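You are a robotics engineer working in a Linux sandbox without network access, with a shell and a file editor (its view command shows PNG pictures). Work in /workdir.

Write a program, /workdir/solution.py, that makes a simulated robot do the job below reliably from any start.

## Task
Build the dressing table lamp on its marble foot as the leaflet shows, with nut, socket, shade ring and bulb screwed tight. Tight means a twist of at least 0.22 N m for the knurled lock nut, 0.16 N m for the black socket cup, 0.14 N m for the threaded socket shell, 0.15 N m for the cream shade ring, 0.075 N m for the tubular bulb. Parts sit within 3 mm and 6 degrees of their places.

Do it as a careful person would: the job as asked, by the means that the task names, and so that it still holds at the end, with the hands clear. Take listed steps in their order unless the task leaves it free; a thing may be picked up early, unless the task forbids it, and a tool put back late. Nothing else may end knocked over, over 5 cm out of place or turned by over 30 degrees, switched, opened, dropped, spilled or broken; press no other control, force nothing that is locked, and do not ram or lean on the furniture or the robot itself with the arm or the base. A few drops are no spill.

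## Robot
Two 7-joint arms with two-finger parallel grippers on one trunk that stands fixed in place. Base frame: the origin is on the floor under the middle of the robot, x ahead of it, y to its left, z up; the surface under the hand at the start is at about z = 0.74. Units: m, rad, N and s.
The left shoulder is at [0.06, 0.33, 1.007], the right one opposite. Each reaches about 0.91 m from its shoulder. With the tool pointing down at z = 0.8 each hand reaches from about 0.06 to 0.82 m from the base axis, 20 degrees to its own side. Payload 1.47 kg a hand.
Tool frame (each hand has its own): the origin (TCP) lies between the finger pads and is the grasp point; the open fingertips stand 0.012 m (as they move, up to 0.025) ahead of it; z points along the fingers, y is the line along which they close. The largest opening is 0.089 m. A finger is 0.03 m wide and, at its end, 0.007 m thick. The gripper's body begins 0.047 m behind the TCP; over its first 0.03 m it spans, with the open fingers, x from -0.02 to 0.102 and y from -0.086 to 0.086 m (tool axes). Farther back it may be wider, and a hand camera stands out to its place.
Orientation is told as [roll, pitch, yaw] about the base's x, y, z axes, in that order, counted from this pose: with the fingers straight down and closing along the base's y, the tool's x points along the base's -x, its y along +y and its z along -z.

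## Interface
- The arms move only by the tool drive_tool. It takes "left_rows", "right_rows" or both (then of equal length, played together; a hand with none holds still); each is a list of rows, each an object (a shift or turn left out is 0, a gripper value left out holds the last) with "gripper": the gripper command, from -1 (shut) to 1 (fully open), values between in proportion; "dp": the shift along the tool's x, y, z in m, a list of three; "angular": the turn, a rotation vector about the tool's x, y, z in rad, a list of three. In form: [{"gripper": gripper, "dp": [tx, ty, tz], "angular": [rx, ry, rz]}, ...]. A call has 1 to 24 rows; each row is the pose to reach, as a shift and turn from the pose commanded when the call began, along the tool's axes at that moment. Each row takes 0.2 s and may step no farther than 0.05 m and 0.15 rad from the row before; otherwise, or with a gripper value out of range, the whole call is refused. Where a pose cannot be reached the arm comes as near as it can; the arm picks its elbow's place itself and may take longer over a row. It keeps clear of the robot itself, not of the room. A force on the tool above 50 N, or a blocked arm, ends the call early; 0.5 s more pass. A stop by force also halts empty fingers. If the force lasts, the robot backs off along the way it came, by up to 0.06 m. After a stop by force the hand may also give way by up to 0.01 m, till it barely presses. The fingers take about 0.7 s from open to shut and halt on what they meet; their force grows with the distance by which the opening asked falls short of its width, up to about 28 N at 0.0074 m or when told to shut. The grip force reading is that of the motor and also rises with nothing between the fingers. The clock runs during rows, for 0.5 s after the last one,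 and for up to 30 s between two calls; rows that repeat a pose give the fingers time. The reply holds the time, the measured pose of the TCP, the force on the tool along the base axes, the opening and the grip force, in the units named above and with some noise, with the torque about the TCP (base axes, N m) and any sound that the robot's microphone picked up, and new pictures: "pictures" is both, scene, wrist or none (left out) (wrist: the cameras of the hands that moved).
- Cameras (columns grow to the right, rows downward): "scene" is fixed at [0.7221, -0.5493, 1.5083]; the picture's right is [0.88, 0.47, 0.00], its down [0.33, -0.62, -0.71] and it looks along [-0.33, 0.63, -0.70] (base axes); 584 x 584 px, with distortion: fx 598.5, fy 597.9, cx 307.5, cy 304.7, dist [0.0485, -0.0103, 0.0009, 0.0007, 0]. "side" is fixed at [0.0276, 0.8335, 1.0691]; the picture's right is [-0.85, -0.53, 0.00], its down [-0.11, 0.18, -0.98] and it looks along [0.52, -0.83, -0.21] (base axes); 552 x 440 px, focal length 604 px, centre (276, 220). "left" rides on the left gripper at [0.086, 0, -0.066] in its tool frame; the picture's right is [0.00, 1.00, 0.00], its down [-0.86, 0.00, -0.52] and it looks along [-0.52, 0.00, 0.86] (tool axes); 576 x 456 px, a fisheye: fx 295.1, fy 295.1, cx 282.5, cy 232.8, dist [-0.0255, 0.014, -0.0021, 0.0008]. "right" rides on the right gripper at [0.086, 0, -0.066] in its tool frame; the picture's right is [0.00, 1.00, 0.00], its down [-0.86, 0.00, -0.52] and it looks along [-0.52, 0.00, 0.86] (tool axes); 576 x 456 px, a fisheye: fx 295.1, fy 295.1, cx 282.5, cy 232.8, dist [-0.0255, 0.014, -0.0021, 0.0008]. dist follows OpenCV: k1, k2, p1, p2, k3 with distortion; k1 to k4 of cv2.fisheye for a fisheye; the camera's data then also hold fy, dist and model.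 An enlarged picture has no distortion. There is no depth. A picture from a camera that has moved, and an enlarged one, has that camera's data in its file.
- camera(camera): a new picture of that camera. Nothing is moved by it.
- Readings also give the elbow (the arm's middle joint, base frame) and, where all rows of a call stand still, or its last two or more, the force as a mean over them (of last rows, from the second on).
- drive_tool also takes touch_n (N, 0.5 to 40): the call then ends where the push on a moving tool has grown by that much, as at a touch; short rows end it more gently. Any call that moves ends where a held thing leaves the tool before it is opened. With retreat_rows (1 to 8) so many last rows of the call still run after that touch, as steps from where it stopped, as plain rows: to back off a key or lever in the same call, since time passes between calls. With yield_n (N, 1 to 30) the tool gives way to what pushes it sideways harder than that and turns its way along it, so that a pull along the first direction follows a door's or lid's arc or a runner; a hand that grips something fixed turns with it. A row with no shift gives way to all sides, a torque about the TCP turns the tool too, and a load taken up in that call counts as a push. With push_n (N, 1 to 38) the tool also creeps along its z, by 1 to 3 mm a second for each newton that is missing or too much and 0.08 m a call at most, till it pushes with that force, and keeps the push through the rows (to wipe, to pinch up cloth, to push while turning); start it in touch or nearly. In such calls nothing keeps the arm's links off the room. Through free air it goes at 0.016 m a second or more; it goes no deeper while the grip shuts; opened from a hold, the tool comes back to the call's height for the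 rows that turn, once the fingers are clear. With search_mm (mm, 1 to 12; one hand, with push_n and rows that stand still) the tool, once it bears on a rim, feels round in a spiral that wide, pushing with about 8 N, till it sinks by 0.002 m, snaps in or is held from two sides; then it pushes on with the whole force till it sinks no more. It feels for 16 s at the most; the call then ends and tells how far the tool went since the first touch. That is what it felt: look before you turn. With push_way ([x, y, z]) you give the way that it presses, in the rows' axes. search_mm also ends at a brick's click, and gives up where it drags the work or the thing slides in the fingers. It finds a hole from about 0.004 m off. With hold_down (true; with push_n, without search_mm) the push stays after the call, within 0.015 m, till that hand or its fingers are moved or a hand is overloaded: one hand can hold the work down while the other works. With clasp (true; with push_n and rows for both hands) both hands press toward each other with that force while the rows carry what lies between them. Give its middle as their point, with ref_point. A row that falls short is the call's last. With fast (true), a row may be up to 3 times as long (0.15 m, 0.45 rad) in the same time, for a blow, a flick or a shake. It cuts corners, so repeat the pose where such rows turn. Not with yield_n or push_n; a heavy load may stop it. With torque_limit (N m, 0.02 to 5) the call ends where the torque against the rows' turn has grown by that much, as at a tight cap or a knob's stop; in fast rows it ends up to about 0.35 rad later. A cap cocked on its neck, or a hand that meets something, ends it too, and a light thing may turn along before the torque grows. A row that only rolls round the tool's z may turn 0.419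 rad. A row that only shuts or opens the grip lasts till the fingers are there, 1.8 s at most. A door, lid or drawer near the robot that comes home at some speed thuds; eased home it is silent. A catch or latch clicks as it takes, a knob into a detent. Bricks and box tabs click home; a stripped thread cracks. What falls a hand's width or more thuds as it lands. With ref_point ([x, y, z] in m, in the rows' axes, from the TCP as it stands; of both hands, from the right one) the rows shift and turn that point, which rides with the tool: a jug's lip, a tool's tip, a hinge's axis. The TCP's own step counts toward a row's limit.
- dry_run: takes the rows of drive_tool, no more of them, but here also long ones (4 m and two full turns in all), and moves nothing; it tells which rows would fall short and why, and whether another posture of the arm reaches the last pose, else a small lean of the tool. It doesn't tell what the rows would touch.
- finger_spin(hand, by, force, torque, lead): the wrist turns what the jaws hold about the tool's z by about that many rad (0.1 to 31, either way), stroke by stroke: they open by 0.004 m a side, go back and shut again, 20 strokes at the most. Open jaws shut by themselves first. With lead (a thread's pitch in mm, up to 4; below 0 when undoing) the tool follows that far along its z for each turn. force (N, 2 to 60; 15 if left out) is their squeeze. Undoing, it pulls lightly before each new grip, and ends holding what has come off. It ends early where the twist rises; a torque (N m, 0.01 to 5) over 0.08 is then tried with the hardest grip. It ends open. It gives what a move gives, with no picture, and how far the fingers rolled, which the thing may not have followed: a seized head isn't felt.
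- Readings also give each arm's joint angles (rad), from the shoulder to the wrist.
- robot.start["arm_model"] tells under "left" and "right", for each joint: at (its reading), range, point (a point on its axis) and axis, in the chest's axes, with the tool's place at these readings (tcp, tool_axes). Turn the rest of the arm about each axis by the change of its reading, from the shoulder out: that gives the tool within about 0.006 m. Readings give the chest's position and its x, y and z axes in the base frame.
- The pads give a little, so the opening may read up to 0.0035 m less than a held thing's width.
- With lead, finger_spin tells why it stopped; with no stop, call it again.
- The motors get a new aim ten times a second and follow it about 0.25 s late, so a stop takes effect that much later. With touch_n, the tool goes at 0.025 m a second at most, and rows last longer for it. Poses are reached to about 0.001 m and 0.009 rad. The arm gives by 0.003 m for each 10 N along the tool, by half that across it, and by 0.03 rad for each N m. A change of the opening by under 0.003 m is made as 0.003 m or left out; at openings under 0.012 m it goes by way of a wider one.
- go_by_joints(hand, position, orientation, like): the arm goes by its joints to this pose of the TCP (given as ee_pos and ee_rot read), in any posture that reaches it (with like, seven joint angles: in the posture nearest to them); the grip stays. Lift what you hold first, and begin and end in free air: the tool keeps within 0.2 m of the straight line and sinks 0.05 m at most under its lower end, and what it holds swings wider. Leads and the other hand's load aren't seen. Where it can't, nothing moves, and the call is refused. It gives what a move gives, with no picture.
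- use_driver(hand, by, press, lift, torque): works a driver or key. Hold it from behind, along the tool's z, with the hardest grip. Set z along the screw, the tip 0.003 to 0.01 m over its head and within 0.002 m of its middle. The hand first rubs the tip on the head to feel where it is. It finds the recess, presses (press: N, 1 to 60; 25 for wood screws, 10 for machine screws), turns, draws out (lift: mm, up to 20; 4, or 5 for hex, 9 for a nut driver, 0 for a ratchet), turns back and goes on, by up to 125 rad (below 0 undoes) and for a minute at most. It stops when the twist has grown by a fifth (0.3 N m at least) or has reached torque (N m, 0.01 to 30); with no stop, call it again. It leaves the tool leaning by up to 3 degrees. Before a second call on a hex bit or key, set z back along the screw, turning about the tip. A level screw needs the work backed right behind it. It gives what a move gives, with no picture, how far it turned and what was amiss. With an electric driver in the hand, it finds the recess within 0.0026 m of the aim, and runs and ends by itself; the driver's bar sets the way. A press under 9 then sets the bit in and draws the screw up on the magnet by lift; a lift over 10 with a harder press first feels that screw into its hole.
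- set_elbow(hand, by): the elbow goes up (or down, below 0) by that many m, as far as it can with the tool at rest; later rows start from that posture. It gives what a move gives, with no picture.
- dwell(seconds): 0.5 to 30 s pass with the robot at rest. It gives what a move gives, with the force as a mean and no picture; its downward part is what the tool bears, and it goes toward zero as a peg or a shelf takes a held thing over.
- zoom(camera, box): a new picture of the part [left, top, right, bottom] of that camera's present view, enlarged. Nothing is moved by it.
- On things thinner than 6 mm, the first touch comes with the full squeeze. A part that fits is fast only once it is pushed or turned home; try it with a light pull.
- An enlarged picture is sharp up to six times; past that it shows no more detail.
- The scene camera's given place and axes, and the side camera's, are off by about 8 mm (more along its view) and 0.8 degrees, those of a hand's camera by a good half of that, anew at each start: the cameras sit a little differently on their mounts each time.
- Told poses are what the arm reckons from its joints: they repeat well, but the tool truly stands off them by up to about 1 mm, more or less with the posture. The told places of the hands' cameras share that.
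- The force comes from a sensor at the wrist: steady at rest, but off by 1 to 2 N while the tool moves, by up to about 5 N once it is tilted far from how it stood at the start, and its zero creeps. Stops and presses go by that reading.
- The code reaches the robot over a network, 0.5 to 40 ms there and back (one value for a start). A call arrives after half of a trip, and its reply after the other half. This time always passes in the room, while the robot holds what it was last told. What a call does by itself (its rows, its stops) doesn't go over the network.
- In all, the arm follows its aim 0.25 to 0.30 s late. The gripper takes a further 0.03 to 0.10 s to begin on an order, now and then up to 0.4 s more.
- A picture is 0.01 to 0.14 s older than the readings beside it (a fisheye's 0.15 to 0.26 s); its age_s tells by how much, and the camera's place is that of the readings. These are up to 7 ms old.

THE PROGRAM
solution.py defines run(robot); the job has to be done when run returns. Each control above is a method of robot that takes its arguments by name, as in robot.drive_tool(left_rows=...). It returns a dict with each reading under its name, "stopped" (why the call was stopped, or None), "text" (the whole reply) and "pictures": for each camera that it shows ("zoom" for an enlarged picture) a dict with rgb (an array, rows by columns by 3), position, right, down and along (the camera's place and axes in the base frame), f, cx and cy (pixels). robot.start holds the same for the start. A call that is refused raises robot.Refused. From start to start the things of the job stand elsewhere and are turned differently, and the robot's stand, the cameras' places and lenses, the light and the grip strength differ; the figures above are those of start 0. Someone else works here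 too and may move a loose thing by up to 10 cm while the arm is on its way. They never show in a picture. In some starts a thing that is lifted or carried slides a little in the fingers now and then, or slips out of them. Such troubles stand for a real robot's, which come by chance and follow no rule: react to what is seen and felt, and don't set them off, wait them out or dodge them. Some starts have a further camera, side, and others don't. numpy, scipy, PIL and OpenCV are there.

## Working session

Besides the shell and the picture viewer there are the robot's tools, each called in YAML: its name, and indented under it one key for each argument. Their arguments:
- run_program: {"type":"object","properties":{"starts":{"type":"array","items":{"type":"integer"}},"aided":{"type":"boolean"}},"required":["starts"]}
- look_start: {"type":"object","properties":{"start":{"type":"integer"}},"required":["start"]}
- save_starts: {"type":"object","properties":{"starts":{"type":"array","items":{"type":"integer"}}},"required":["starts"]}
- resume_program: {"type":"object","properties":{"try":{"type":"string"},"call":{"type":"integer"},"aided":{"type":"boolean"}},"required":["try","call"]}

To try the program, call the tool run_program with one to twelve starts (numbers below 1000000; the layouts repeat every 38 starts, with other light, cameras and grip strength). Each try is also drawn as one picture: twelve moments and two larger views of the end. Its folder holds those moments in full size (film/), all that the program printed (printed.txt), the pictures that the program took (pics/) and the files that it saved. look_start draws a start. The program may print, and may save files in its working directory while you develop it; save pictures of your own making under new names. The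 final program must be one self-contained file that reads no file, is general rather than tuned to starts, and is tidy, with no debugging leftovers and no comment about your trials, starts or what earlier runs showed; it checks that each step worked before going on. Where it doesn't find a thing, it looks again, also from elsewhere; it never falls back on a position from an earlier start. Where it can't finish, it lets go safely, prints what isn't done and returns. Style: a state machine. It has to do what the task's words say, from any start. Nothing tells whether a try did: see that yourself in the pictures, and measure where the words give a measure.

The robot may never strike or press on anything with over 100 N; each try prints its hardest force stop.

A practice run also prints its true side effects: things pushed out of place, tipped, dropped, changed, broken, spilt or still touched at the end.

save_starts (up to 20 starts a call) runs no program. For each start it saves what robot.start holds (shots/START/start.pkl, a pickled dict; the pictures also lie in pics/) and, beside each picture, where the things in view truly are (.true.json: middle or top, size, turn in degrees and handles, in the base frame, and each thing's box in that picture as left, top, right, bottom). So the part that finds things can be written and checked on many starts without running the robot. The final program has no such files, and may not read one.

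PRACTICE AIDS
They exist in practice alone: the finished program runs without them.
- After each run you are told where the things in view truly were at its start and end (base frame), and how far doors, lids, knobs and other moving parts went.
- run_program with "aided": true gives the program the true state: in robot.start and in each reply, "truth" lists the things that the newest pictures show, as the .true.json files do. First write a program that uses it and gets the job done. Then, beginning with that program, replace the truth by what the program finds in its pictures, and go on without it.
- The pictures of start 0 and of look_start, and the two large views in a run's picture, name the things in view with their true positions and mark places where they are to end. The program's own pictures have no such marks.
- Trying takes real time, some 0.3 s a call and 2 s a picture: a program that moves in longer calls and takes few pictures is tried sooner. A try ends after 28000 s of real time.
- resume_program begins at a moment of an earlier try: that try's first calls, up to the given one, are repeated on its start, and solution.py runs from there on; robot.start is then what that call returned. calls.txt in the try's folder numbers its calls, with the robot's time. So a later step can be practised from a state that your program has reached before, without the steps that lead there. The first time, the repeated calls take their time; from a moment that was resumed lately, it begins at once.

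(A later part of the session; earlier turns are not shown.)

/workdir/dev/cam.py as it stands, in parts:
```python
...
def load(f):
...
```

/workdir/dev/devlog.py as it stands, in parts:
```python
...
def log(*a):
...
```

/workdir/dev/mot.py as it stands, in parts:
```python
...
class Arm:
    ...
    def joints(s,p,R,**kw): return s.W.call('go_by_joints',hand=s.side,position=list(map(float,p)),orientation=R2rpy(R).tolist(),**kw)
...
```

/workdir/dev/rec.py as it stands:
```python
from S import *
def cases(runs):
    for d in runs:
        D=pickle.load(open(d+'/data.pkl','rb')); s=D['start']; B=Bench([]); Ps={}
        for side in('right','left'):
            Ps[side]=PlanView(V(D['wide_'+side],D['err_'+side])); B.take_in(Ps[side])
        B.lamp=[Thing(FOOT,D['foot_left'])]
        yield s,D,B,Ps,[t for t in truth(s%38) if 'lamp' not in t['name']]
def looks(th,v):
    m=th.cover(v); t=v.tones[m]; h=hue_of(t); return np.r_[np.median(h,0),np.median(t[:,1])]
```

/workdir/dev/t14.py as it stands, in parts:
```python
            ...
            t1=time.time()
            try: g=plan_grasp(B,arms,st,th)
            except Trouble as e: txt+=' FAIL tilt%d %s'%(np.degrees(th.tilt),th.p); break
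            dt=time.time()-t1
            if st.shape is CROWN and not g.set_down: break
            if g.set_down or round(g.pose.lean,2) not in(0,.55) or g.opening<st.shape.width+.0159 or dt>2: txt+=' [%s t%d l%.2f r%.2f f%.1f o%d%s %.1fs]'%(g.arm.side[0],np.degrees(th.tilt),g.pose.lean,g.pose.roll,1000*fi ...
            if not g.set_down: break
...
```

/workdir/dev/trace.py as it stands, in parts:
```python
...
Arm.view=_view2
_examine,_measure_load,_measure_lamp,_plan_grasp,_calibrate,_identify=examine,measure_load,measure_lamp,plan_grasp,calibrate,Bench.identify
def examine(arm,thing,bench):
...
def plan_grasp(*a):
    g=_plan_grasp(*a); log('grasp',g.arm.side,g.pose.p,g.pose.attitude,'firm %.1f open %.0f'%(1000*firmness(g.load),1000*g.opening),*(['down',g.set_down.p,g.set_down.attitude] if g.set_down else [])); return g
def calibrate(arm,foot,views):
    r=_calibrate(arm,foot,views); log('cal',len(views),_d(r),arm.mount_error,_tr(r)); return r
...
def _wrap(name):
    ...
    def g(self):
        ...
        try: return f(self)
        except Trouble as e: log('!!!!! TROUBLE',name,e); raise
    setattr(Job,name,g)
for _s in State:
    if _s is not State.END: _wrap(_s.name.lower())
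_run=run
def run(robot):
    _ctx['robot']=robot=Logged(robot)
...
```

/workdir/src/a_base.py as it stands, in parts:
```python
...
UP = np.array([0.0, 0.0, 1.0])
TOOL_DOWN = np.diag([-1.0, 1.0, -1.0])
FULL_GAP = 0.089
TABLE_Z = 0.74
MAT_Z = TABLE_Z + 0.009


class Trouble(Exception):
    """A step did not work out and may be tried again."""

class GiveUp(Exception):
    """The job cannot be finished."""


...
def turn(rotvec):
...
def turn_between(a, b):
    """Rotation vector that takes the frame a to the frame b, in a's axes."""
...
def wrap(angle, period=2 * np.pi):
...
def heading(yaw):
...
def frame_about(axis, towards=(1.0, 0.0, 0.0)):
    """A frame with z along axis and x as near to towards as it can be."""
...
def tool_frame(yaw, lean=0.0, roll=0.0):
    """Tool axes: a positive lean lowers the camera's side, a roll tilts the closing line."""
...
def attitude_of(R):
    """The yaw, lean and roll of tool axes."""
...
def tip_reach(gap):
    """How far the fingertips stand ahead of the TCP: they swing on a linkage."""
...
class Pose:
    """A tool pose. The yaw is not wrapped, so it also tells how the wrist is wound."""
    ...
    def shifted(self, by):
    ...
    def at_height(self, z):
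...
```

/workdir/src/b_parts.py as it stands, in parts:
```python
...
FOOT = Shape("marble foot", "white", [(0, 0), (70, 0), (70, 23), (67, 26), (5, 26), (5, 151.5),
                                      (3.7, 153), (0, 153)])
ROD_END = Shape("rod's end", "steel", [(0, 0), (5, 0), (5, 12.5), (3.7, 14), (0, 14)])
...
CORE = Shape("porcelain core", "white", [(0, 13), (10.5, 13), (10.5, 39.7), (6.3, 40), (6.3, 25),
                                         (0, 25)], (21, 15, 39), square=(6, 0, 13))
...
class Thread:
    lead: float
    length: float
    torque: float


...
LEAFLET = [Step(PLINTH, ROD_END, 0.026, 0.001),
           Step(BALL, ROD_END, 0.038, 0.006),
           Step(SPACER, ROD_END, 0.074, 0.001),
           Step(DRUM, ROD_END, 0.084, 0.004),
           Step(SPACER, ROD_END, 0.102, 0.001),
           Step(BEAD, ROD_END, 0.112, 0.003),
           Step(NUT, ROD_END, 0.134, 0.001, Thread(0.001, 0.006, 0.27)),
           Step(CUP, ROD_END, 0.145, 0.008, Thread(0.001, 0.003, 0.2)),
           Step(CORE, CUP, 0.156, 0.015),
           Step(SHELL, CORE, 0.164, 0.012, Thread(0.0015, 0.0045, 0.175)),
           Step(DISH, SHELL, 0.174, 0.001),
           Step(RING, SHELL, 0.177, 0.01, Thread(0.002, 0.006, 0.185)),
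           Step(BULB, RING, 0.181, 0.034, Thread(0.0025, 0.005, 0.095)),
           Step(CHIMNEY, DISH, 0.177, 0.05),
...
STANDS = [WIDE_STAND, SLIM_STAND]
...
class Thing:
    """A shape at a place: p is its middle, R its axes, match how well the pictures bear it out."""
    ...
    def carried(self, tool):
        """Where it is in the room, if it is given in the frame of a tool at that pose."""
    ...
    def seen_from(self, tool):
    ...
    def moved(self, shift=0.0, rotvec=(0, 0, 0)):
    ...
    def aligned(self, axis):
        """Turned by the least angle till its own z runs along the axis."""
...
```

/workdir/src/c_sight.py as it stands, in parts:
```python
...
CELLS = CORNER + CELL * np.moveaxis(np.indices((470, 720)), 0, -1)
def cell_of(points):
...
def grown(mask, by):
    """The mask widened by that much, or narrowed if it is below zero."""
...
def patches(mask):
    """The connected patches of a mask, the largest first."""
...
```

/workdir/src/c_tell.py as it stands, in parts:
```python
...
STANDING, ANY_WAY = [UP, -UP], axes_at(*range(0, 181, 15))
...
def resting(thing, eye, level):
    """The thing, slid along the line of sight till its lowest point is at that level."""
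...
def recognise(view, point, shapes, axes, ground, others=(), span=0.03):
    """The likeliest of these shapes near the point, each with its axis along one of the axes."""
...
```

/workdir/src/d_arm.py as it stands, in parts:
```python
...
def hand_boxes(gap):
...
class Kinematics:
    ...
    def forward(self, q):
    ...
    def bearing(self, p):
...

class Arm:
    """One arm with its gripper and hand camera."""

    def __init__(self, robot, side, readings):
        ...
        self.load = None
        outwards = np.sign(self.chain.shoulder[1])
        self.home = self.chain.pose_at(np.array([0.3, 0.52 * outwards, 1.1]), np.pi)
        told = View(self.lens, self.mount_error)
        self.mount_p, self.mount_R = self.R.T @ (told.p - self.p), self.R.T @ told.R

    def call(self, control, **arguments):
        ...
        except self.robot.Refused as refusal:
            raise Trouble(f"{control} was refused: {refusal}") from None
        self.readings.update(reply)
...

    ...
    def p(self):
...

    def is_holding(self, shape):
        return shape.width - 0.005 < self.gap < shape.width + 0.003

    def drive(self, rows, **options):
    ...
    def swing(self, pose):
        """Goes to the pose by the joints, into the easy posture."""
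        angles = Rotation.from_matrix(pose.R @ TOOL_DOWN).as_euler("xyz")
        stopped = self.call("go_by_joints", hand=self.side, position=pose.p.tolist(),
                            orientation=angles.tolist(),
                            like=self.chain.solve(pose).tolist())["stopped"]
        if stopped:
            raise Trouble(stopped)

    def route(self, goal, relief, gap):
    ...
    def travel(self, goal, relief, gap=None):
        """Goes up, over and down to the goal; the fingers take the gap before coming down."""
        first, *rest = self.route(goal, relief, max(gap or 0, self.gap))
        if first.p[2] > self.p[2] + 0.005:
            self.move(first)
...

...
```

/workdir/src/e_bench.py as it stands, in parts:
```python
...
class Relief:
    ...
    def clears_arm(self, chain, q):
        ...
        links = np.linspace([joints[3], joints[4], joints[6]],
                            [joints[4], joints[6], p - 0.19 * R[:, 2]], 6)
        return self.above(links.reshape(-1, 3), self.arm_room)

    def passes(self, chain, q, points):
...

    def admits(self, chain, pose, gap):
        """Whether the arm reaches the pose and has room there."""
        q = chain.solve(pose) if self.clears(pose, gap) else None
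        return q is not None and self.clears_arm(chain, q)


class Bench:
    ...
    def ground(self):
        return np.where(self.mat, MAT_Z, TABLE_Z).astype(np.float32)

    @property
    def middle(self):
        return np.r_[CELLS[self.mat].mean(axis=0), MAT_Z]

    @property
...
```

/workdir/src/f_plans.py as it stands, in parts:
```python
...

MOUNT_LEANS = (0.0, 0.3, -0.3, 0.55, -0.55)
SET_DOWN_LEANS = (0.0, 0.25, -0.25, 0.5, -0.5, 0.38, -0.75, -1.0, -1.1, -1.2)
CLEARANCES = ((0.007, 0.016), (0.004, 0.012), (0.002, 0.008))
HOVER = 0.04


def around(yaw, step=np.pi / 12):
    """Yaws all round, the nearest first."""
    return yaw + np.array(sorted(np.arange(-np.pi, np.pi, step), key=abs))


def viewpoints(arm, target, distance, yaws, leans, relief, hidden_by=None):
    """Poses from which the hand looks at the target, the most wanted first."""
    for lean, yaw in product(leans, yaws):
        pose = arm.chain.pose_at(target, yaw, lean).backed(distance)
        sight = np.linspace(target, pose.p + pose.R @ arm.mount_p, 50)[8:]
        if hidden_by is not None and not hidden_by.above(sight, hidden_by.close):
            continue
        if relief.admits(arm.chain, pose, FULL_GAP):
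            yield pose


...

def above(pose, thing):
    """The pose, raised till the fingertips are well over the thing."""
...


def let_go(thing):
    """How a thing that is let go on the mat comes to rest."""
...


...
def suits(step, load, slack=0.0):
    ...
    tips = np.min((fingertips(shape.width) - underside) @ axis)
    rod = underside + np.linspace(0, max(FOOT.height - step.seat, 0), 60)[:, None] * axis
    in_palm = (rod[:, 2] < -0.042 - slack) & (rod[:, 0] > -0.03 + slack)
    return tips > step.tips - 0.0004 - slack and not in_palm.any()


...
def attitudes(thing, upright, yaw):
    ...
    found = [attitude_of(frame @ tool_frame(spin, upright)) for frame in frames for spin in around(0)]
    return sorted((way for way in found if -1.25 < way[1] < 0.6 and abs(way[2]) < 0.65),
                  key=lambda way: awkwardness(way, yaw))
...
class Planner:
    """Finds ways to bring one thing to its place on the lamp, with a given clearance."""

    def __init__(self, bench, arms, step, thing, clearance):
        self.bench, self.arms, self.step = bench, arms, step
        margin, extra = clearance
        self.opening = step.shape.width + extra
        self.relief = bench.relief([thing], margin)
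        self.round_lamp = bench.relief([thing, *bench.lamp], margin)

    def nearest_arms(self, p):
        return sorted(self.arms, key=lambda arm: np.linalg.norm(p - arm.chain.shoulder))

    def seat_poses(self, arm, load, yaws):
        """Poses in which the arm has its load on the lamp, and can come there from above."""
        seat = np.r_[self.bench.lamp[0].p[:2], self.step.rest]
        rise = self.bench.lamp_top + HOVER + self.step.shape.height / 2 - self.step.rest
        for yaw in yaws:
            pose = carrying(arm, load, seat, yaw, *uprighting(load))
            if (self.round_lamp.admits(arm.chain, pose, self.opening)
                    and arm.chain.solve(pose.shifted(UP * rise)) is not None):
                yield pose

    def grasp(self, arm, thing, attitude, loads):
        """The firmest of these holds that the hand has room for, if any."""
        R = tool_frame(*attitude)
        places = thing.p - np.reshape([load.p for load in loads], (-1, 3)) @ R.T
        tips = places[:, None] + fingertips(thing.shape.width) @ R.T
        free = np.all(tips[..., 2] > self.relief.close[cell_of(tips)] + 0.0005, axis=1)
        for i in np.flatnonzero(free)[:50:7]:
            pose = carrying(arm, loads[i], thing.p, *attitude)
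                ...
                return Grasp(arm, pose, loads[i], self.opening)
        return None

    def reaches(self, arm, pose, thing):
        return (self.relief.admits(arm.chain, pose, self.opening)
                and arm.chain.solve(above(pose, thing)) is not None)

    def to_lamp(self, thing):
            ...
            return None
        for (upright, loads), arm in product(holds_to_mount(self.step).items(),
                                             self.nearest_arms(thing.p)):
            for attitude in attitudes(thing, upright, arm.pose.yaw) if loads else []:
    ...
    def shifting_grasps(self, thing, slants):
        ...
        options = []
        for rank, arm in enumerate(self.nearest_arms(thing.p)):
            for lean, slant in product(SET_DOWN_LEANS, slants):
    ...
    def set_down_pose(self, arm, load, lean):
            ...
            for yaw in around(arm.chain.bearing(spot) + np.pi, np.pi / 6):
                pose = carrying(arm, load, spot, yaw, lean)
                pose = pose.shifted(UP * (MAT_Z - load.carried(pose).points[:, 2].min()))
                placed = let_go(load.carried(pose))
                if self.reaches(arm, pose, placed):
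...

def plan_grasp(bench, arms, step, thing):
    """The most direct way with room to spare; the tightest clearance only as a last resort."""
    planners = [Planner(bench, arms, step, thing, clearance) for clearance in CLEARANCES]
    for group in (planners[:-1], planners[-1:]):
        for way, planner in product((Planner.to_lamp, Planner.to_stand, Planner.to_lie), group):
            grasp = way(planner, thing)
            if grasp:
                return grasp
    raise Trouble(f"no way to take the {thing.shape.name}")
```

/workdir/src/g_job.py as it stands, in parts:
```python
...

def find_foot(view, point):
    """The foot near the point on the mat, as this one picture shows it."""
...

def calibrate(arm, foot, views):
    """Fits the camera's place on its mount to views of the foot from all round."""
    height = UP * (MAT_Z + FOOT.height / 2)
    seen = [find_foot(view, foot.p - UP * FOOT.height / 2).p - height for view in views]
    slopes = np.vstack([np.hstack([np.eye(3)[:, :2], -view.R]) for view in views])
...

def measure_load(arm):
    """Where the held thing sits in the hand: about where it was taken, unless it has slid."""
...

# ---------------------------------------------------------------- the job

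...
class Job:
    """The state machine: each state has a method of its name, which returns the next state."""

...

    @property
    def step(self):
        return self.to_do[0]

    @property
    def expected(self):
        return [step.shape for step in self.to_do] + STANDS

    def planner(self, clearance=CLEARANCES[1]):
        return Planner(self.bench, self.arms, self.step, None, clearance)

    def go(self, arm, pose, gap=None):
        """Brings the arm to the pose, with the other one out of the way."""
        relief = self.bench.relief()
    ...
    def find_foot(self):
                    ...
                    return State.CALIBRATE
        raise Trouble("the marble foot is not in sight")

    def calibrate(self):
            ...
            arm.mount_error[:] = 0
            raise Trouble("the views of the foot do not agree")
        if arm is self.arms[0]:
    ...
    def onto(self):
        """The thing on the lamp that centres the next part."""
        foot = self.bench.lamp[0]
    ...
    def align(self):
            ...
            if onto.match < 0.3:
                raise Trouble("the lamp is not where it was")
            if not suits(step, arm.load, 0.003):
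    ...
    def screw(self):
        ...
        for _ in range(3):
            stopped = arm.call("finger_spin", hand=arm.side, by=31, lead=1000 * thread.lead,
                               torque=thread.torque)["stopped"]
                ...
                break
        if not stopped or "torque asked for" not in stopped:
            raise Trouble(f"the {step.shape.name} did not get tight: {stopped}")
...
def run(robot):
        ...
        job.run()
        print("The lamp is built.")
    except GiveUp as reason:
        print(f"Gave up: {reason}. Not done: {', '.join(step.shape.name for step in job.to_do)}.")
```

```bash
cd /workdir/dev; export OMP_NUM_THREADS=1; cat t13.py | head -40; time python3 t13.py 0 1 6 14 2>&1 | cut -c1-260 | tail -30
```

```text
from rec import *
EXP=list(SH.values())[:-1]+[SPACER,WIDE_STAND,SLIM_STAND]
ims=[]
for s,D,B,Ps,T in cases(sys.argv[1:] or ['/workdir/runs/014_start%d'%s for s in(1,18,24)]):
    t0=time.time(); where={}
    for side in('right','left'):
        vs=[(seed,V(p,D['err_'+side])) for seed,p in D['zooms_'+side]]
        for _,v in vs: v.cast=Ps[side].cast
        def zoom(pt,r): return min(vs,key=lambda x:np.linalg.norm(np.cross(x[0]-x[1].p,unit(pt-x[1].p))))[1]
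        n=len(B.things); B.identify(Ps[side],zoom,EXP)
        for th in B.things[n:]: where[th]=zoom(th.p,0)
    print('start',s,'missing',[m.name for m in B.missing(EXP)],round(time.time()-t0))
    for th in B.things:
        c=[t for t in T if SH[t['name'].split()[-1]] is th.shape]
        if not c: continue
        t=min(c,key=lambda t:np.linalg.norm(th.p-t['centre'])); e=1000*np.linalg.norm(th.p-t['centre'])
        if e>4 or abs(np.degrees(th.tilt)-t['tilt'])>4:
            print('  %-14s m%.2f e%.1f tilt %.0f / %d'%(th.shape.name,th.match,e,np.degrees(th.tilt),t['tilt']),th.p)
            ims.append(draw(where[th],[th],size=300,crop=0.06,label='%d %s'%(s,th.shape.name)))
if ims: tile(ims,5)
Traceback (most recent call last):
  File "/workdir/dev/t13.py", line 4, in <module>
    for s,D,B,Ps,T in cases(sys.argv[1:] or ['/workdir/runs/014_start%d'%s for s in(1,18,24)]):
                      ~~~~~^^^^^^^^^^^^^^^^^^^^^^^^^^^^^^^^^^^^^^^^^^^^^^^^^^^^^^^^^^^^^^^^^^^
  File "/workdir/dev/rec.py", line 4, in cases
    D=pickle.load(open(d+'/data.pkl','rb')); s=D['start']; B=Bench([]); Ps={}
                  ~~~~^^^^^^^^^^^^^^^^^^^^
FileNotFoundError: [Errno 2] No such file or directory: '0/data.pkl'
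real	0m0.290s
user	0m0.268s
sys	0m0.024s
```

```bash
cd /workdir/dev; export OMP_NUM_THREADS=1; time python3 t13.py ../runs/014_start{1,6,18,24} 2>&1 | cut -c1-260 | tail -30
```

```text
start 1 missing [] 26
  walnut drum    m0.67 e3.3 tilt 5 / 0 [0.6497 0.0791 0.7594]
start 6 missing [] 13
start 18 missing [] 18
  brass spacer   m0.62 e206.7 tilt 45 / 0 [0.6523 0.156  0.7519]
start 24 missing [] 17
real	1m16.596s
user	1m16.305s
sys	0m0.911s
```

```bash
cd /workdir; python3 - <<'E'
def edit(p,*pairs):
    s=open(p).read()
    for a,b in pairs:
        assert s.count(a)==1,(p,a,s.count(a)); s=s.replace(a,b)
    open(p,'w').write(s)
edit('src/a_base.py',('''class GiveUp(Exception):
    """The job cannot be finished."""
''','''class Refusal(Trouble):
    """The robot refused a call, and nothing has moved."""
'''),('MAT_Z = TABLE_Z + 0.009\n','MAT_Z = TABLE_Z + 0.009\nFOOT_Z = MAT_Z + 0.026\n'))
edit('src/d_arm.py',
('''class Arm:
''','''def strain(q):
    """How near a posture is to a stretched or folded arm, or to a straight or wound-up wrist."""
    return np.maximum([1.1 - q[3], q[3] - 2.55, 0.45 - abs(q[5]), abs(q[6]) - 2.7], 0).sum()


class Arm:
'''),
('raise Trouble(f"{control} was refused','raise Refusal(f"{control} was refused'),
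('''    def is_holding(self, shape):
        return shape.width - 0.005 < self.gap < shape.width + 0.003
''','''    @property
    def is_holding(self):
        return bool(self.load) and -0.005 < self.gap - self.load.shape.width < 0.003
'''),
('''        angles = Rotation.from_matrix(pose.R @ TOOL_DOWN).as_euler("xyz")
        stopped = self.call("go_by_joints", hand=self.side, position=pose.p.tolist(),
                            orientation=angles.tolist(),
                            like=self.chain.solve(pose).tolist())["stopped"]
        if stopped:
            raise Trouble(stopped)
''','''        self._swing(pose.p, pose.R, self.chain.solve(pose), splits=2)

    def _swing(self, p, R, q, splits):
        angles = Rotation.from_matrix(R @ TOOL_DOWN).as_euler("xyz")
        try:
            stopped = self.call("go_by_joints", hand=self.side, position=p.tolist(),
                                orientation=angles.tolist(), like=q.tolist())["stopped"]
        except Refusal:
            if not splits:
                raise
            halfway = (self.read("joint angles") + q) / 2
            self._swing(*self.chain.forward(halfway)[:2], halfway, splits - 1)
            self._swing(p, R, q, splits - 1)
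        else:
            if stopped:
                raise Trouble(stopped)
'''),
('''        first, *rest = self.route(goal, relief, max(gap or 0, self.gap))
''','''        first, *rest = self.route(goal, relief, max(gap or 0, self.gap))
'''))
edit('src/e_bench.py',
('''                            [joints[4], joints[6], p - 0.19 * R[:, 2]], 6)
        return self.above(links.reshape(-1, 3), self.arm_room)
''','''                            [joints[4], joints[6], p - 0.19 * R[:, 2]], 6).reshape(-1, 3)
        other_shoulder = chain.shoulder[:2] * (1, -1)
        return (np.linalg.norm(links[:, :2] - other_shoulder, axis=1).min() > 0.21
                and self.above(links, self.arm_room))
'''),
('''    def admits(self, chain, pose, gap):
        """Whether the arm reaches the pose and has room there."""
        q = chain.solve(pose) if self.clears(pose, gap) else None
        return q is not None and self.clears_arm(chain, q)
''','''    def admits(self, chain, pose, gap, most_strain=np.inf):
        """Whether the arm reaches the pose and has room there."""
        q = chain.solve(pose) if self.clears(pose, gap) else None
        return q is not None and strain(q) < most_strain and self.clears_arm(chain, q)
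'''),
('''        return np.where(self.mat, MAT_Z, TABLE_Z).astype(np.float32)

    @property
    def middle(self):
        return np.r_[CELLS[self.mat].mean(axis=0), MAT_Z]
''','''        """The levels on which loose things can rest."""
        ground = np.where(self.mat, MAT_Z, TABLE_Z).astype(np.float32)
        ground[np.linalg.norm(CELLS - self.foot.p[:2], axis=2) < 0.068] = FOOT_Z
        return ground

    @property
    def foot(self):
        return self.lamp[0]

    def on_lamp(self, height):
        return np.r_[self.foot.p[:2], height]
'''))
edit('src/f_plans.py',
('MOUNT_LEANS = (0.0, 0.3, -0.3, 0.55, -0.55)\n','LEAST_LEAN, MOST_LEAN = -1.25, 0.7\nMOUNT_LEANS = (0.0, 0.3, -0.3, 0.55, -0.55, 0.66)\n'),
('CLEARANCES = ((0.007, 0.016), (0.004, 0.012), (0.002, 0.008))\nHOVER = 0.04\n','''HOVER = 0.04


@dataclass(frozen=True)
class Leeway:
    """The margin round other things, the fingers' spare opening, and the arm's greatest strain."""
    margin: float
    opening: float
    strain: float = np.inf


AMPLE, FAIR, TIGHT = Leeway(0.007, 0.016, 0.2), Leeway(0.004, 0.012), Leeway(0.002, 0.008)
'''),
('''    rod = underside + np.linspace(0, max(FOOT.height - step.seat, 0), 60)[:, None] * axis
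    in_palm = (rod[:, 2] < -0.042 - slack) & (rod[:, 0] > -0.03 + slack)
    return tips > step.tips - 0.0004 - slack and not in_palm.any()
''','''    rod = np.linspace(underside, underside + max(FOOT.height - 0.003 - step.seat, 0) * axis, 60)
    low, high = hand_boxes(shape.width)[8:].transpose(1, 0, 2)
    room = np.linalg.norm(rod[:, None] - np.clip(rod[:, None], low, high), axis=2).min()
    return tips > step.tips - 0.0004 - slack and room > 0.0065 - slack
'''),
('-1.25 < way[1] < 0.6 and','LEAST_LEAN < way[1] < MOST_LEAN and'),
('''    """Finds ways to bring one thing to its place on the lamp, with a given clearance."""

    def __init__(self, bench, arms, step, thing, clearance):
        self.bench, self.arms, self.step = bench, arms, step
        margin, extra = clearance
        self.opening = step.shape.width + extra
        self.relief = bench.relief([thing], margin)
        self.round_lamp = bench.relief([thing, *bench.lamp], margin)

    def nearest_arms(self, p):
        return sorted(self.arms, key=lambda arm: np.linalg.norm(p - arm.chain.shoulder))

    def seat_poses(self, arm, load, yaws):
        """Poses in which the arm has its load on the lamp, and can come there from above."""
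        seat = np.r_[self.bench.lamp[0].p[:2], self.step.rest]
        rise = self.bench.lamp_top + HOVER + self.step.shape.height / 2 - self.step.rest
        for yaw in yaws:
            pose = carrying(arm, load, seat, yaw, *uprighting(load))
            if (self.round_lamp.admits(arm.chain, pose, self.opening)
                    and arm.chain.solve(pose.shifted(UP * rise)) is not None):
                yield pose
''','''    """Finds ways to bring one thing to its place on the lamp, other than the shunned grasps."""

    def __init__(self, bench, arms, step, thing=None, leeway=FAIR, shunned=()):
        self.bench, self.arms, self.step, self.shunned = bench, arms, step, shunned
        self.opening, self.most_strain = step.shape.width + leeway.opening, leeway.strain
        self.relief = bench.relief([thing], leeway.margin)
        self.round_lamp = bench.relief([thing, *bench.lamp], leeway.margin)
        self.rise = bench.lamp_top + HOVER + step.shape.height / 2 - step.rest

    def seat_poses(self, arm, load, yaws):
        """Poses in which the arm has its load on the lamp, each with the strain of hovering over."""
        for yaw in yaws:
            pose = carrying(arm, load, self.bench.on_lamp(self.step.rest), yaw, *uprighting(load))
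            if self.round_lamp.admits(arm.chain, pose, self.opening):
                q = arm.chain.solve(pose.shifted(UP * self.rise))
                if q is not None and strain(q) < self.most_strain:
                    yield pose, strain(q)
'''),
('''        R = tool_frame(*attitude)
        places =''','''        R = tool_frame(*attitude)
        if any(old.arm is arm and np.linalg.norm(turn_between(old.pose.R, R)) < 0.5
               for old in self.shunned):
            return None
        places ='''),
('self.relief.admits(arm.chain, pose, self.opening)\n','self.relief.admits(arm.chain, pose, self.opening, self.most_strain)\n'),
('''product(holds_to_mount(self.step).items(),
                                             self.nearest_arms(thing.p))''','''product(holds_to_mount(self.step).items(),
                                             nearest_first(self.arms, thing.p))'''),
('enumerate(self.nearest_arms(thing.p))','enumerate(nearest_first(self.arms, thing.p))'),
('''def viewpoints(''','''def nearest_first(arms, p):
    return sorted(arms, key=lambda arm: np.linalg.norm(p - arm.chain.shoulder))


def viewpoints('''),
('yaws, leans, relief, hidden_by=None):','yaws, leans, relief):'),
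('''        sight = np.linspace(target, pose.p + pose.R @ arm.mount_p, 50)[8:]
        if hidden_by is not None and not hidden_by.above(sight, hidden_by.close):
            continue
''',''),
('''def let_go(thing):''','''def landed(pose, load):
    """The pose, lowered till the load or else the fingertips are down on the mat."""
    tips = pose.p + fingertips(load.shape.width) @ pose.R.T
    lowest = min(load.carried(pose).points[:, 2].min(), tips[:, 2].min() - 0.0008)
    return pose.shifted(UP * (MAT_Z - lowest))


def let_go(thing):'''),
('''                pose = carrying(arm, load, spot, yaw, lean)
                pose = pose.shifted(UP * (MAT_Z - load.carried(pose).points[:, 2].min()))
''','''                pose = landed(carrying(arm, load, spot, yaw, lean), load)
'''),
('''def plan_grasp(bench, arms, step, thing):
    """The most direct way with room to spare; the tightest clearance only as a last resort."""
    planners = [Planner(bench, arms, step, thing, clearance) for clearance in CLEARANCES]
    for group in (planners[:-1], planners[-1:]):
        for way, planner in product((Planner.to_lamp, Planner.to_stand, Planner.to_lie), group):
''','''def plan_grasp(bench, arms, step, thing, shunned):
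    """The most direct way with room to spare; a tight one only as a last resort."""
    for leeways in ((AMPLE, FAIR), (TIGHT,)):
        planners = [Planner(bench, arms, step, thing, leeway, shunned) for leeway in leeways]
        for way, planner in product((Planner.to_lamp, Planner.to_stand, Planner.to_lie), planners):
'''),
('''    raise Trouble(f"no way to take the {thing.shape.name}")
''','''    return None
'''))
E
python3 - <<'E'
s=open('/workdir/src/g_job.py').read()
a=s.index('# ---------------------------------------------------------------- the job')
head=s[:a]
head=head.replace('''def find_foot(view, point):''','''def foot_in(view, point):''').replace('[find_foot(view, foot.p','[foot_in(view, foot.p').replace('def calibrate(arm, foot, views):','def fit_mount(arm, foot, views):')
open('/workdir/src/g_look.py','w').write(head.rstrip('\n')+'\n')
E
rm src/g_job.py
cat > src/h_job.py <<'E'


# ---------------------------------------------------------------- the job

class State(Enum):
    CLEAR_VIEW = auto()
    FIND_FOOT = auto()
    CALIBRATE = auto()
    CHOOSE = auto()
    SURVEY = auto()
    APPROACH = auto()
    PICK = auto()
    SET_DOWN = auto()
    ALIGN = auto()
    PUT_ON = auto()
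    SCREW = auto()
    UNSCREW = auto()
    CHECK = auto()
    RECOVER = auto()
    INSPECT = auto()
    PUT_BACK = auto()
    PARK = auto()
    END = auto()


class Job:
    """The state machine: each state has a method of its name, which returns the next state."""

    STATIONS = [(-0.06, 0.14), (-0.06, -0.14), (0.06, -0.22), (0.06, 0.22), (-0.12, 0.3),
                (-0.12, -0.3), (0.1, -0.03), (-0.14, 0.03)]
    ROUND_THE_FOOT = [(2.3, 0), (1.2, -0.45), (0.75, 0), (-0.75, 0), (-1.2, 0.45), (-2.3, 0)]
    PATIENCE = 12

    def __init__(self, robot):
        readings = dict(robot.start)
        self.arms = [Arm(robot, side, readings) for side in ("right", "left")]
        self.bench = Bench([arm.chain.shoulder for arm in self.arms])
        self.arm = self.arms[0]
        self.uncalibrated = list(self.arms)
        self.to_do = list(LEAFLET)
        self.stations, self.shunned = [], []
        self.thing = self.grasp = self.seat = self.failed = None
        self.troubles = self.approaches = 0
        self.turns = 0.0

    def run(self):
        state = State.CLEAR_VIEW
        while state is not State.END and self.troubles < 2 * self.PATIENCE:
            try:
                state = getattr(self, state.name.lower())()
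            except Trouble as trouble:
                self.note(trouble)
                if state is not State.RECOVER:
                    self.failed = state
                state = State.RECOVER
        if self.to_do:
            print("Not done:", ", ".join(step.shape.name for step in self.to_do))
        else:
            print("The lamp is built.")

    def note(self, trouble):
        print(f"Trouble: {trouble}.")
        self.troubles += 1

    @property
    def step(self):
        return self.to_do[0]

    @property
    def name(self):
        return self.step.shape.name

    @property
    def expected(self):
        return [step.shape for step in self.to_do] + STANDS

    @property
    def onto(self):
        """The thing on the lamp that centres the next part."""
        if self.step.onto is ROD_END:
            return Thing(ROD_END, self.bench.on_lamp(MAT_Z + FOOT.height - ROD_END.height / 2))
        return next(thing for thing in self.bench.lamp if thing.shape is self.step.onto)

    @property
    def other_yaw(self):
        """A turn that makes each new try come from another side."""
        return wrap(1.3 * self.troubles)

    def go(self, arm, pose, gap=None):
        """Brings the arm to the pose, with the other one out of the way."""
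        relief = self.bench.relief()
        if self.arm is not arm and not self.arm.is_home:
            self.arm.travel(self.arm.home, relief)
        self.arm = arm
        arm.travel(pose, relief, gap)

    def look_at(self, target, distance, yaw, arms, leans=(0, 0.3, -0.3), spread=np.pi):
        """Points an empty hand at the target. Returns whether one of these arms could do so."""
        relief, yaws = self.bench.relief(), [y for y in around(yaw) if abs(y - yaw) <= spread]
        for arm in arms:
            for pose in viewpoints(arm, target, distance, yaws, leans, relief):
                self.go(arm, pose, FULL_GAP)
                return True
        return False

    def rise(self, over=0.0):
        """Draws the hand straight up, till it and its load are clear of what stands below."""
        arm = self.arm
        points = np.vstack([arm.p + fingertips(arm.gap) @ arm.R.T, arm.p,
                            *([arm.load.carried(arm.pose).points] if arm.load else [])])
        below = self.bench.relief(margin=0.02).close[cell_of(points)].max()
        arm.move(arm.pose.shifted(UP * max(max(below, over) + 0.02 - points[:, 2].min(), 0)), 0.015)

    def release(self):
        arm = self.arm
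        arm.load = None
        if self.grasp and arm.gap < self.grasp.opening - 0.003:
            arm.set_gap(self.grasp.opening)

    def plan_search(self, near=None):
        """Lines up the places over which to look, the nearest to that point first."""
        self.stations = [self.bench.on_lamp(MAT_Z) + (x, y, 0) for x, y in self.STATIONS]
        if near is not None:
            self.stations.append(np.r_[near[:2], MAT_Z])
            self.stations.sort(key=lambda station: np.linalg.norm(station - near))

    def clear_view(self):
        for arm in self.arms if self.troubles % 2 else self.arms[::-1]:
            arm.move(arm.pose.at_height(max(arm.p[2], 1.1)))
            arm.swing(arm.home)
        self.arm = self.arms[self.troubles // 2 % 2]
        return State.FIND_FOOT

    def find_foot(self):
        arm, bench = self.arm, self.bench
        height = max(1.12, bench.lamp_top + 0.13) if bench.lamp else 1.12
        arm.move(arm.pose.at_height(height))
        for x, outwards in ((0.38, 0.04), (0.42, 0.14), (0.34, -0.06)):
            arm.swing(arm.chain.pose_at(np.array([x, outwards * arm.outwards, height]), 0))
            arm.move(arm.pose)
            plan = arm.plan_view()
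            bench.take_in(plan)
            for patch in patches(grown(plan.odd & plan.mat, -0.045))[:1]:
                point = np.r_[CELLS[patch].mean(axis=0), MAT_Z]
                sight = plan.view.p - point
                point[:2] += (FOOT_Z - MAT_Z) * sight[:2] / sight[2]
                view = arm.zoom(point + UP * 0.06, 0.14)
                foot = resting(foot_in(view, point), view.p, MAT_Z)
                if foot.match > 0.4:
                    bench.place_lamp(foot)
                    return State.CALIBRATE if self.uncalibrated else State.RECOVER
        raise Trouble("the marble foot is not in sight")

    def calibrate(self):
        arm, foot, views = self.uncalibrated[0], self.bench.foot, []
        for yaw, lean in self.ROUND_THE_FOOT:
            yaw = arm.chain.bearing(foot.p) + np.pi + yaw * arm.outwards
            if self.look_at(foot.p, 0.15, yaw, [arm], (lean, lean / 2, 0), spread=0.6):
                views.append(arm.zoom(foot.p, 0.115))
        foot = fit_mount(arm, foot, views) if len(views) > 3 else None
        if foot is None or foot.match < 0.35:
            arm.mount_error[:] = 0
            raise Trouble("the views of the foot do not agree")
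        self.bench.place_lamp(foot)
        self.bench.mat_seen[:] = False
        self.uncalibrated.remove(arm)
        self.plan_search()
        return State.CALIBRATE if self.uncalibrated else State.CHOOSE

    def choose(self):
        if not self.to_do or self.troubles > self.PATIENCE:
            return State.PARK
        if self.stations and self.bench.missing(self.expected):
            return State.SURVEY
        self.stations = []
        things = [thing for thing in self.bench.things if thing.shape is self.step.shape]
        if not things:
            self.note(f"the {self.name} is not in sight")
            return State.INSPECT
        self.thing = max(things, key=lambda thing: thing.match + thing.is_flat)
        return State.APPROACH

    def survey(self):
        bench, target = self.bench, self.stations.pop(0)
        yaw = self.other_yaw if self.troubles > 2 else 0
        if self.look_at(target, 0.37, yaw, nearest_first(self.arms, target)):
            plan = self.arm.plan_view()
            bench.take_in(plan)
            bench.forget_moved(plan)
            bench.identify(plan, self.arm.zoom, self.expected)
        return State.CHOOSE

    def approach(self):
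        thing, bench = self.thing, self.bench
        self.approaches += 1
        if self.approaches % 6 == 0:
            raise Trouble(f"the {self.name} is hard to come by")
        grasp = self.grasp = plan_grasp(bench, self.arms, self.step, thing, self.shunned)
        if grasp is None:
            if not self.shunned:
                bench.things.remove(thing)
                self.plan_search(thing.p)
            self.shunned = []
            raise Trouble(f"there is no way to take the {self.name}")
        self.go(grasp.arm, above(grasp.pose, thing), grasp.opening)
        seen = examine(grasp.arm, thing, bench)
        bench.things.remove(thing)
        bench.things += [seen] if seen else []
        if seen is None or seen.shape is not thing.shape:
            self.note(f"the {self.name} is not where it was")
            self.plan_search(thing.p)
            return State.CHOOSE
        swing = np.cross(thing.axis, seen.axis) * np.sign(thing.axis @ seen.axis)
        if (seen.is_flat != thing.is_flat or abs(seen.tilt - thing.tilt) > 1
                or np.linalg.norm(seen.p - thing.p) > 0.006 or np.linalg.norm(swing) > 0.12):
            return State.CHOOSE
        self.thing = seen
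        grasp.pose = carrying(grasp.arm, grasp.load, seen.p,
                              *attitude_of(turn(swing) @ grasp.pose.R))
        return State.PICK

    def pick(self):
        arm, grasp, thing = self.arm, self.grasp, self.thing
        arm.move(above(grasp.pose, thing))
        arm.move(grasp.pose, 0.004, touch_n=6)
        if arm.p[2] > grasp.pose.p[2] + 0.004:
            raise Trouble(f"the hand met something on its way down to the {self.name}")
        arm.settle(grasp.pose.at_height(max(grasp.pose.p[2], arm.p[2] - 0.001)))
        arm.set_gap(0)
        held = thing.seen_from(arm.pose)
        arm.load = Thing(thing.shape, held.p * (1, 0, 1),
                         frame_about(grasp.load.R[:, 2], held.R[:, 0]))
        if not arm.is_holding:
            arm.load = None
            raise Trouble(f"the fingers missed the {self.name}")
        self.bench.things.remove(thing)
        arm.move(above(grasp.pose, thing), 0.015)
        return State.SET_DOWN if grasp.set_down else State.ALIGN

    def set_down(self):
        arm, pose = self.arm, self.grasp.set_down
        planned = arm.load.carried(pose)
        self.go(arm, above(pose, planned))
        arm.load = measure_load(arm)
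        if planned.tilt < 0.1 and LEAST_LEAN < uprighting(arm.load)[0] < MOST_LEAN:
            pose = carrying(arm, arm.load, planned.p, pose.yaw, *uprighting(arm.load))
        pose = landed(pose, arm.load)
        arm.move(pose.shifted(UP * 0.012), 0.01)
        arm.move(pose.shifted(-UP * 0.005), 0.001, touch_n=4)
        self.bench.things.append(let_go(arm.load.carried(arm.pose)))
        self.release()
        self.rise()
        return State.CHOOSE

    def align(self):
        arm, step, onto = self.arm, self.step, self.onto
        planner = Planner(self.bench, self.arms, step, leeway=TIGHT)
        wanted = arm.pose.yaw + self.other_yaw
        yaws = square_yaws(arm.load, onto, wanted) if step.shape is CORE else around(wanted)
        seats = list(planner.seat_poses(arm, arm.load, yaws))
        if not seats:
            raise Trouble(f"there is no room to put on the {self.name}")
        seat, _ = min(seats, key=lambda seat: abs(seat[0].yaw - wanted) + 10 * seat[1])
        self.go(arm, seat.shifted(UP * planner.rise))
        for _ in range(3):
            arm.load = measure_load(arm)
            if not suits(step, arm.load, 0.003):
                self.note(f"the {self.name} has slid in the fingers")
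                return State.PUT_BACK
            onto = measure_lamp(arm, onto, self.bench.lamp)
            if onto.match < 0.3:
                self.note("the lamp is not where it was")
                return State.FIND_FOOT
            yaw = square_yaws(arm.load, onto, seat.yaw)[0] if step.shape is CORE else seat.yaw
            seat = carrying(arm, arm.load, np.r_[onto.p[:2], step.rest], yaw, *uprighting(arm.load))
            over, was = seat.shifted(UP * planner.rise), arm.pose
            if (np.linalg.norm(over.p - was.p) < 0.004
                    and np.abs(over.attitude - was.attitude).max() < 0.1):
                break
            arm.move(over)
        self.seat = seat
        return State.PUT_ON

    def put_on(self):
        arm, step, seat = self.arm, self.step, self.seat
        entry = self.bench.lamp_top + 0.004 + step.shape.height / 2
        arm.settle(seat.shifted(UP * (entry - step.rest)))
        arm.move(seat.shifted(-UP * 0.004), 0.0015, touch_n=8)
        if arm.p[2] > seat.p[2] + 0.0035:
            raise Trouble(f"the {self.name} did not go down")
        self.thing = replace(arm.load, p=arm.load.p * (1, 0, 1)).carried(arm.pose).aligned(UP)
        self.turns = 0.0
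        self.release()
        return State.SCREW if step.thread else State.CHECK

    def screwing_pose(self):
        """The hand upright round the threaded part, as low as it is once that is screwed home."""
        step = self.step
        return Pose(np.r_[self.thing.p[:2], MAT_Z + step.seat + step.tips
                          + tip_reach(step.shape.width)], self.arm.pose.yaw)

    def screw(self):
        arm, thread, home = self.arm, self.step.thread, self.screwing_pose()
        if abs(arm.pose.lean) + abs(arm.pose.roll) > 0.1:
            arm.move(above(arm.pose, self.thing))
            arm.move(above(home, self.thing))
        stopped = None
        while not stopped and self.turns < thread.turns + 3:
            left = max(thread.turns - self.turns, 1)
            arm.settle(self.screwing_pose().shifted(UP * left * thread.lead))
            reply = arm.call("finger_spin", hand=arm.side, by=min(31, 2 * np.pi * (left + 0.5)),
                             lead=1000 * thread.lead, torque=thread.torque)
            self.turns += max(reply["fingers rolled"] / (2 * np.pi), 0.05)
            stopped = reply["stopped"]
        if stopped and "torque asked for" not in stopped:
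            raise Trouble(stopped)
        if stopped and self.turns > thread.turns - 0.75:
            return State.CHECK
        self.note(f"the {self.name} has not caught its thread")
        return State.UNSCREW

    def unscrew(self):
        arm, thread = self.arm, self.step.thread
        for _ in range(4):
            arm.call("finger_spin", hand=arm.side, by=-31, lead=-1000 * thread.lead)
            if arm.gap < self.step.shape.width + 0.003:
                thing = replace(self.thing, p=np.r_[self.thing.p[:2], self.step.rest + 0.002])
                arm.load = thing.seen_from(arm.pose)
                return State.RECOVER
        raise Trouble(f"the {self.name} does not come off")

    def check(self):
        step, lamp = self.step, self.bench.lamp
        thing = replace(self.thing, p=np.r_[self.thing.p[:2], step.home])
        self.rise(over=thing.points[:, 2].max())
        seen = measure_lamp(self.arm, thing, lamp)
        if seen.match < 0.4 or np.linalg.norm(seen.p - thing.p) > 0.004:
            raise Trouble(f"the {self.name} is not to be seen in its place")
        lamp.append(seen)
        self.to_do.pop(0)
        self.troubles = self.approaches = 0
        self.shunned = []
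        return State.CHOOSE

    def recover(self):
        arm, failed = self.arm, self.failed
        self.failed = None
        if self.uncalibrated:
            return State.CLEAR_VIEW if self.troubles <= self.PATIENCE else State.END
        if arm.is_holding:
            self.rise()
            is_stuck = self.troubles % 3 == 0 or self.troubles > self.PATIENCE
            return State.PUT_BACK if is_stuck or self.grasp.set_down else State.ALIGN
        is_lost = arm.load is not None
        if is_lost:
            self.plan_search(arm.p)
        if failed in (State.APPROACH, State.PICK) and self.grasp:
            self.shunned.append(self.grasp)
        self.release()
        self.rise()
        is_on_lamp = failed in (State.SCREW, State.UNSCREW, State.CHECK, State.INSPECT)
        return State.INSPECT if is_lost or is_on_lamp else State.CHOOSE

    def inspect(self):
        """Looks for a lost part on the lamp and on its foot, before searching the table."""
        bench, step = self.bench, self.step
        if self.troubles > self.PATIENCE:
            return State.PARK
        target = bench.on_lamp(step.rest)
        distance = max(bench.lamp_top - step.rest, step.shape.height / 2) + 0.06
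        if not self.look_at(target, distance, self.other_yaw, nearest_first(self.arms, target)):
            raise Trouble("the lamp cannot be looked at")
        seen = measure_lamp(self.arm, Thing(step.shape, target), bench.lamp)
        if seen.match > 0.55:
            self.thing = seen
            return State.SCREW if step.thread else State.CHECK
        if measure_lamp(self.arm, self.onto, bench.lamp).match < 0.3:
            self.note("the lamp is not where it was")
            return State.FIND_FOOT
        if not self.stations:
            bench.things = []
            self.plan_search()
        bench.things += search_foot(self.arm, step.shape, bench)
        return State.CHOOSE

    def put_back(self):
        """Finds a place on the mat for the held part, so that it can be taken afresh."""
        arm, planner = self.arm, Planner(self.bench, self.arms, self.step)
        lean = np.clip(uprighting(arm.load)[0], LEAST_LEAN, MOST_LEAN)
        self.grasp.set_down = planner.set_down_pose(arm, arm.load, lean)
        if self.grasp.set_down is None:
            raise Trouble(f"there is no room to set the {self.name} down")
        return State.SET_DOWN

    def park(self):
        self.go(self.arm, self.arm.home)
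        return State.END


def run(robot):
    Job(robot).run()
E
python3 - <<'E'
def edit(p,*pairs):
    s=open(p).read()
    for a,b in pairs:
        assert s.count(a)==1,(p,a,s.count(a)); s=s.replace(a,b)
    open(p,'w').write(s)
edit('/workdir/src/b_parts.py',('''    lead: float
    length: float
    torque: float
''','''    """A thread's lead in m, the turns that it takes, and the twist to tighten it with in N m."""
    lead: float
    turns: float
    torque: float
'''),('''    @property
    def rest(self):
        """The height of the part's middle once it is put on, before any screwing."""
        return MAT_Z + self.seat + self.shape.height / 2 + (self.thread.length if self.thread else 0)
''','''    @property
    def home(self):
        """The height of the part's middle in the finished lamp."""
        return MAT_Z + self.seat + self.shape.height / 2

    @property
    def rest(self):
        """The height of the part's middle once it is put on, before any screwing."""
        return self.home + (self.thread.lead * self.thread.turns if self.thread else 0)
'''),('0.001, 0.006, 0.27','0.001, 6, 0.27'),('0.001, 0.003, 0.2','0.001, 3, 0.2'),('0.0015, 0.0045,','0.0015, 3,'),('0.002, 0.006, 0.185','0.002, 3, 0.185'),('0.0025, 0.005,','0.0025, 2,'))
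edit('/workdir/src/d_arm.py',('''        outwards = np.sign(self.chain.shoulder[1])
        self.home = self.chain.pose_at(np.array([0.3, 0.52 * outwards, 1.1]), np.pi)
''','''        self.outwards = np.sign(self.chain.shoulder[1])
        self.home = self.chain.pose_at(np.array([0.3, 0.52 * self.outwards, 1.1]), np.pi)
'''))
edit('/workdir/src/e_bench.py',('''    def on_lamp(self, height):
''','''    def place_lamp(self, foot):
        self.lamp = [foot] + [part.moved(foot.p - self.foot.p) for part in self.lamp[1:]]

    def on_lamp(self, height):
'''))
edit('/workdir/src/f_plans.py',('''def above(pose, thing):''','''def square_yaws(load, socket, near):
    """The yaws that line a held square peg up with its socket, the nearest first."""
    peg = tool_frame(0, *uprighting(load)) @ load.R[:, 0]
    yaw = np.arctan2(socket.R[1, 0], socket.R[0, 0]) - np.arctan2(peg[1], peg[0])
    return around(near + wrap(yaw - near, np.pi / 2), np.pi / 2)


def above(pose, thing):'''))
edit('/workdir/src/g_look.py',('''def measure_load(arm):''','''def search_foot(arm, shape, bench):
    """The thing of that shape that lies on the lamp's foot, as a list of one or none."""
    points = [bench.on_lamp(FOOT_Z + 0.01) + 0.042 * heading(yaw) for yaw in around(0, np.pi / 3)]
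    found = [thing for point in points for thing in recognise(
        arm.zoom(point, shape.size + 0.035), point, [shape], ANY_WAY, bench.ground, bench.lamp)]
    return sorted((thing for thing in found if thing.match > 0.55
                   and 0.015 < np.linalg.norm((thing.p - bench.foot.p)[:2]) < 0.075),
                  key=lambda thing: -thing.match)[:1]


def measure_load(arm):'''))
edit('/workdir/dev/trace.py',("examine,measure_load,measure_lamp,plan_grasp,calibrate,Bench.identify","examine,measure_load,measure_lamp,plan_grasp,fit_mount,Bench.identify"),("def calibrate(arm,foot,views):","def fit_mount(arm,foot,views):"),
("g=_plan_grasp(*a); log(","g=_plan_grasp(*a); g and log("),
("        except Trouble as e: log('!!!!! TROUBLE',name,e); raise\n","        except Trouble as e: raise\n"),
("_run=run\n","_note=Job.note\ndef _note2(self,t): log('!!!!! TROUBLE',t); _note(self,t)\nJob.note=_note2\n_run=run\n"))
edit('/workdir/dev/t14.py',("""            try: g=plan_grasp(B,arms,st,th)
            except Trouble as e: txt""","""            g=plan_grasp(B,arms,st,th,[])
            if g is None: txt"""),("not in(0,.55)","not in(0,.55,.66)"))
E
cd /workdir/dev; export OMP_NUM_THREADS=1; python3 -c "
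from S import *
for st in LEAFLET: print(st.shape.name,{k:(round(1000*firmness(v[0]),1),np.round(v[0].p*1000,1).tolist()) for k,v in holds_to_mount(st).items() if v})
"; (python3 t14.py $(seq 0 2 37) > /tmp/a.txt &  python3 t14.py $(seq 1 2 37) > /tmp/b.txt; wait); sort -n /tmp/a.txt /tmp/b.txt | cut -c1-330
```

```text
Traceback (most recent call last):
  File "<string>", line 3, in <module>
    for st in LEAFLET: print(st.shape.name,{k:(round(1000*firmness(v[0]),1),np.round(v[0].p*1000,1).tolist()) for k,v in holds_to_mount(st).items() if v})
                                                                                                                         ~~~~~~~~~~~~~~^^^^
  File "/workdir/src/f_plans.py", line 123, in holds_to_mount
    least = 0.45 * max(firmness(loads[0]) for loads in found.values() if loads)
                   ~~~^^^^^^^^^^^^^^^^^^^^^^^^^^^^^^^^^^^^^^^^^^^^^^^^^^^^^^^^^
ValueError: max() iterable argument is empty
Traceback (most recent call last):
  File "/workdir/dev/t14.py", line 3, in <module>
    arms,B=scene(s); out=[]; t0=time.time()
           ~~~~~^^^
  File "/workdir/dev/fake.py", line 30, in scene
    B.things.append(resting(th,p+UP,B.ground))
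                    ~~~~~~~^^^^^^^^^^^^^^^^^^
  File "/workdir/src/c_tell.py", line 32, in resting
    return thing.moved(sight * (level - thing.points[:, 2].min()))
                       ~~~~~~^~~~~~~~~~~~~~~~~~~~~~~~~~~~~~~~~~~~
ValueError: operands could not be broadcast together with shapes (3,) (470,720) 
Traceback (most recent call last):
  File "/workdir/dev/t14.py", line 3, in <module>
    arms,B=scene(s); out=[]; t0=time.time()
           ~~~~~^^^
  File "/workdir/dev/fake.py", line 30, in scene
    B.things.append(resting(th,p+UP,B.ground))
                    ~~~~~~~^^^^^^^^^^^^^^^^^^
  File "/workdir/src/c_tell.py", line 32, in resting
    return thing.moved(sight * (level - thing.points[:, 2].min()))
                       ~~~~~~^~~~~~~~~~~~~~~~~~~~~~~~~~~~~~~~~~~~
ValueError: operands could not be broadcast together with shapes (3,) (470,720) 
```

```bash
cd /workdir/dev; export OMP_NUM_THREADS=1; sed -i 's/B.things.append(resting(th,p+UP,B.ground))/B.things.append(th.moved(UP*np.max(B.ground[cell_of(th.points)]-th.points[:,2])))/' fake.py; python3 -c "
from S import *
st=LEAFLET[0]
for lean in (0.55,0.6,0.63,0.66,0.7):
    L=holds(st.shape,lean); out=[]
    for load in L:
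        axis=load.R[:,2]; u=load.p-axis*st.shape.height/2
        tips=np.min((fingertips(st.shape.width)-u)@axis)
        rod=np.linspace(u,u+max(FOOT.height-0.003-st.seat,0)*axis,60)
        low,high=hand_boxes(st.shape.width)[8:].transpose(1,0,2)
        room=np.linalg.norm(rod[:,None]-np.clip(rod[:,None],low,high),axis=2).min()
        if tips>0.0006: out.append((round(1000*firmness(load),2),round(tips*1000,1),round(room*1000,1),np.round(load.p*1000,1).tolist()))
    print(lean,len(L),[tuple(map(lambda x:x if isinstance(x,list) else float(x),o)) for o in out[:4]])
"
```

```text
0.55 300 [(1.15, 1.0, 1.4, [9.0, 0.0, 22.0])]
0.6 297 [(1.11, 0.8, 4.6, [8.9, 0.0, 22.0])]
0.63 296 [(1.09, 0.7, 7.2, [8.8, 0.0, 22.1])]
0.66 296 []
0.7 296 []
```

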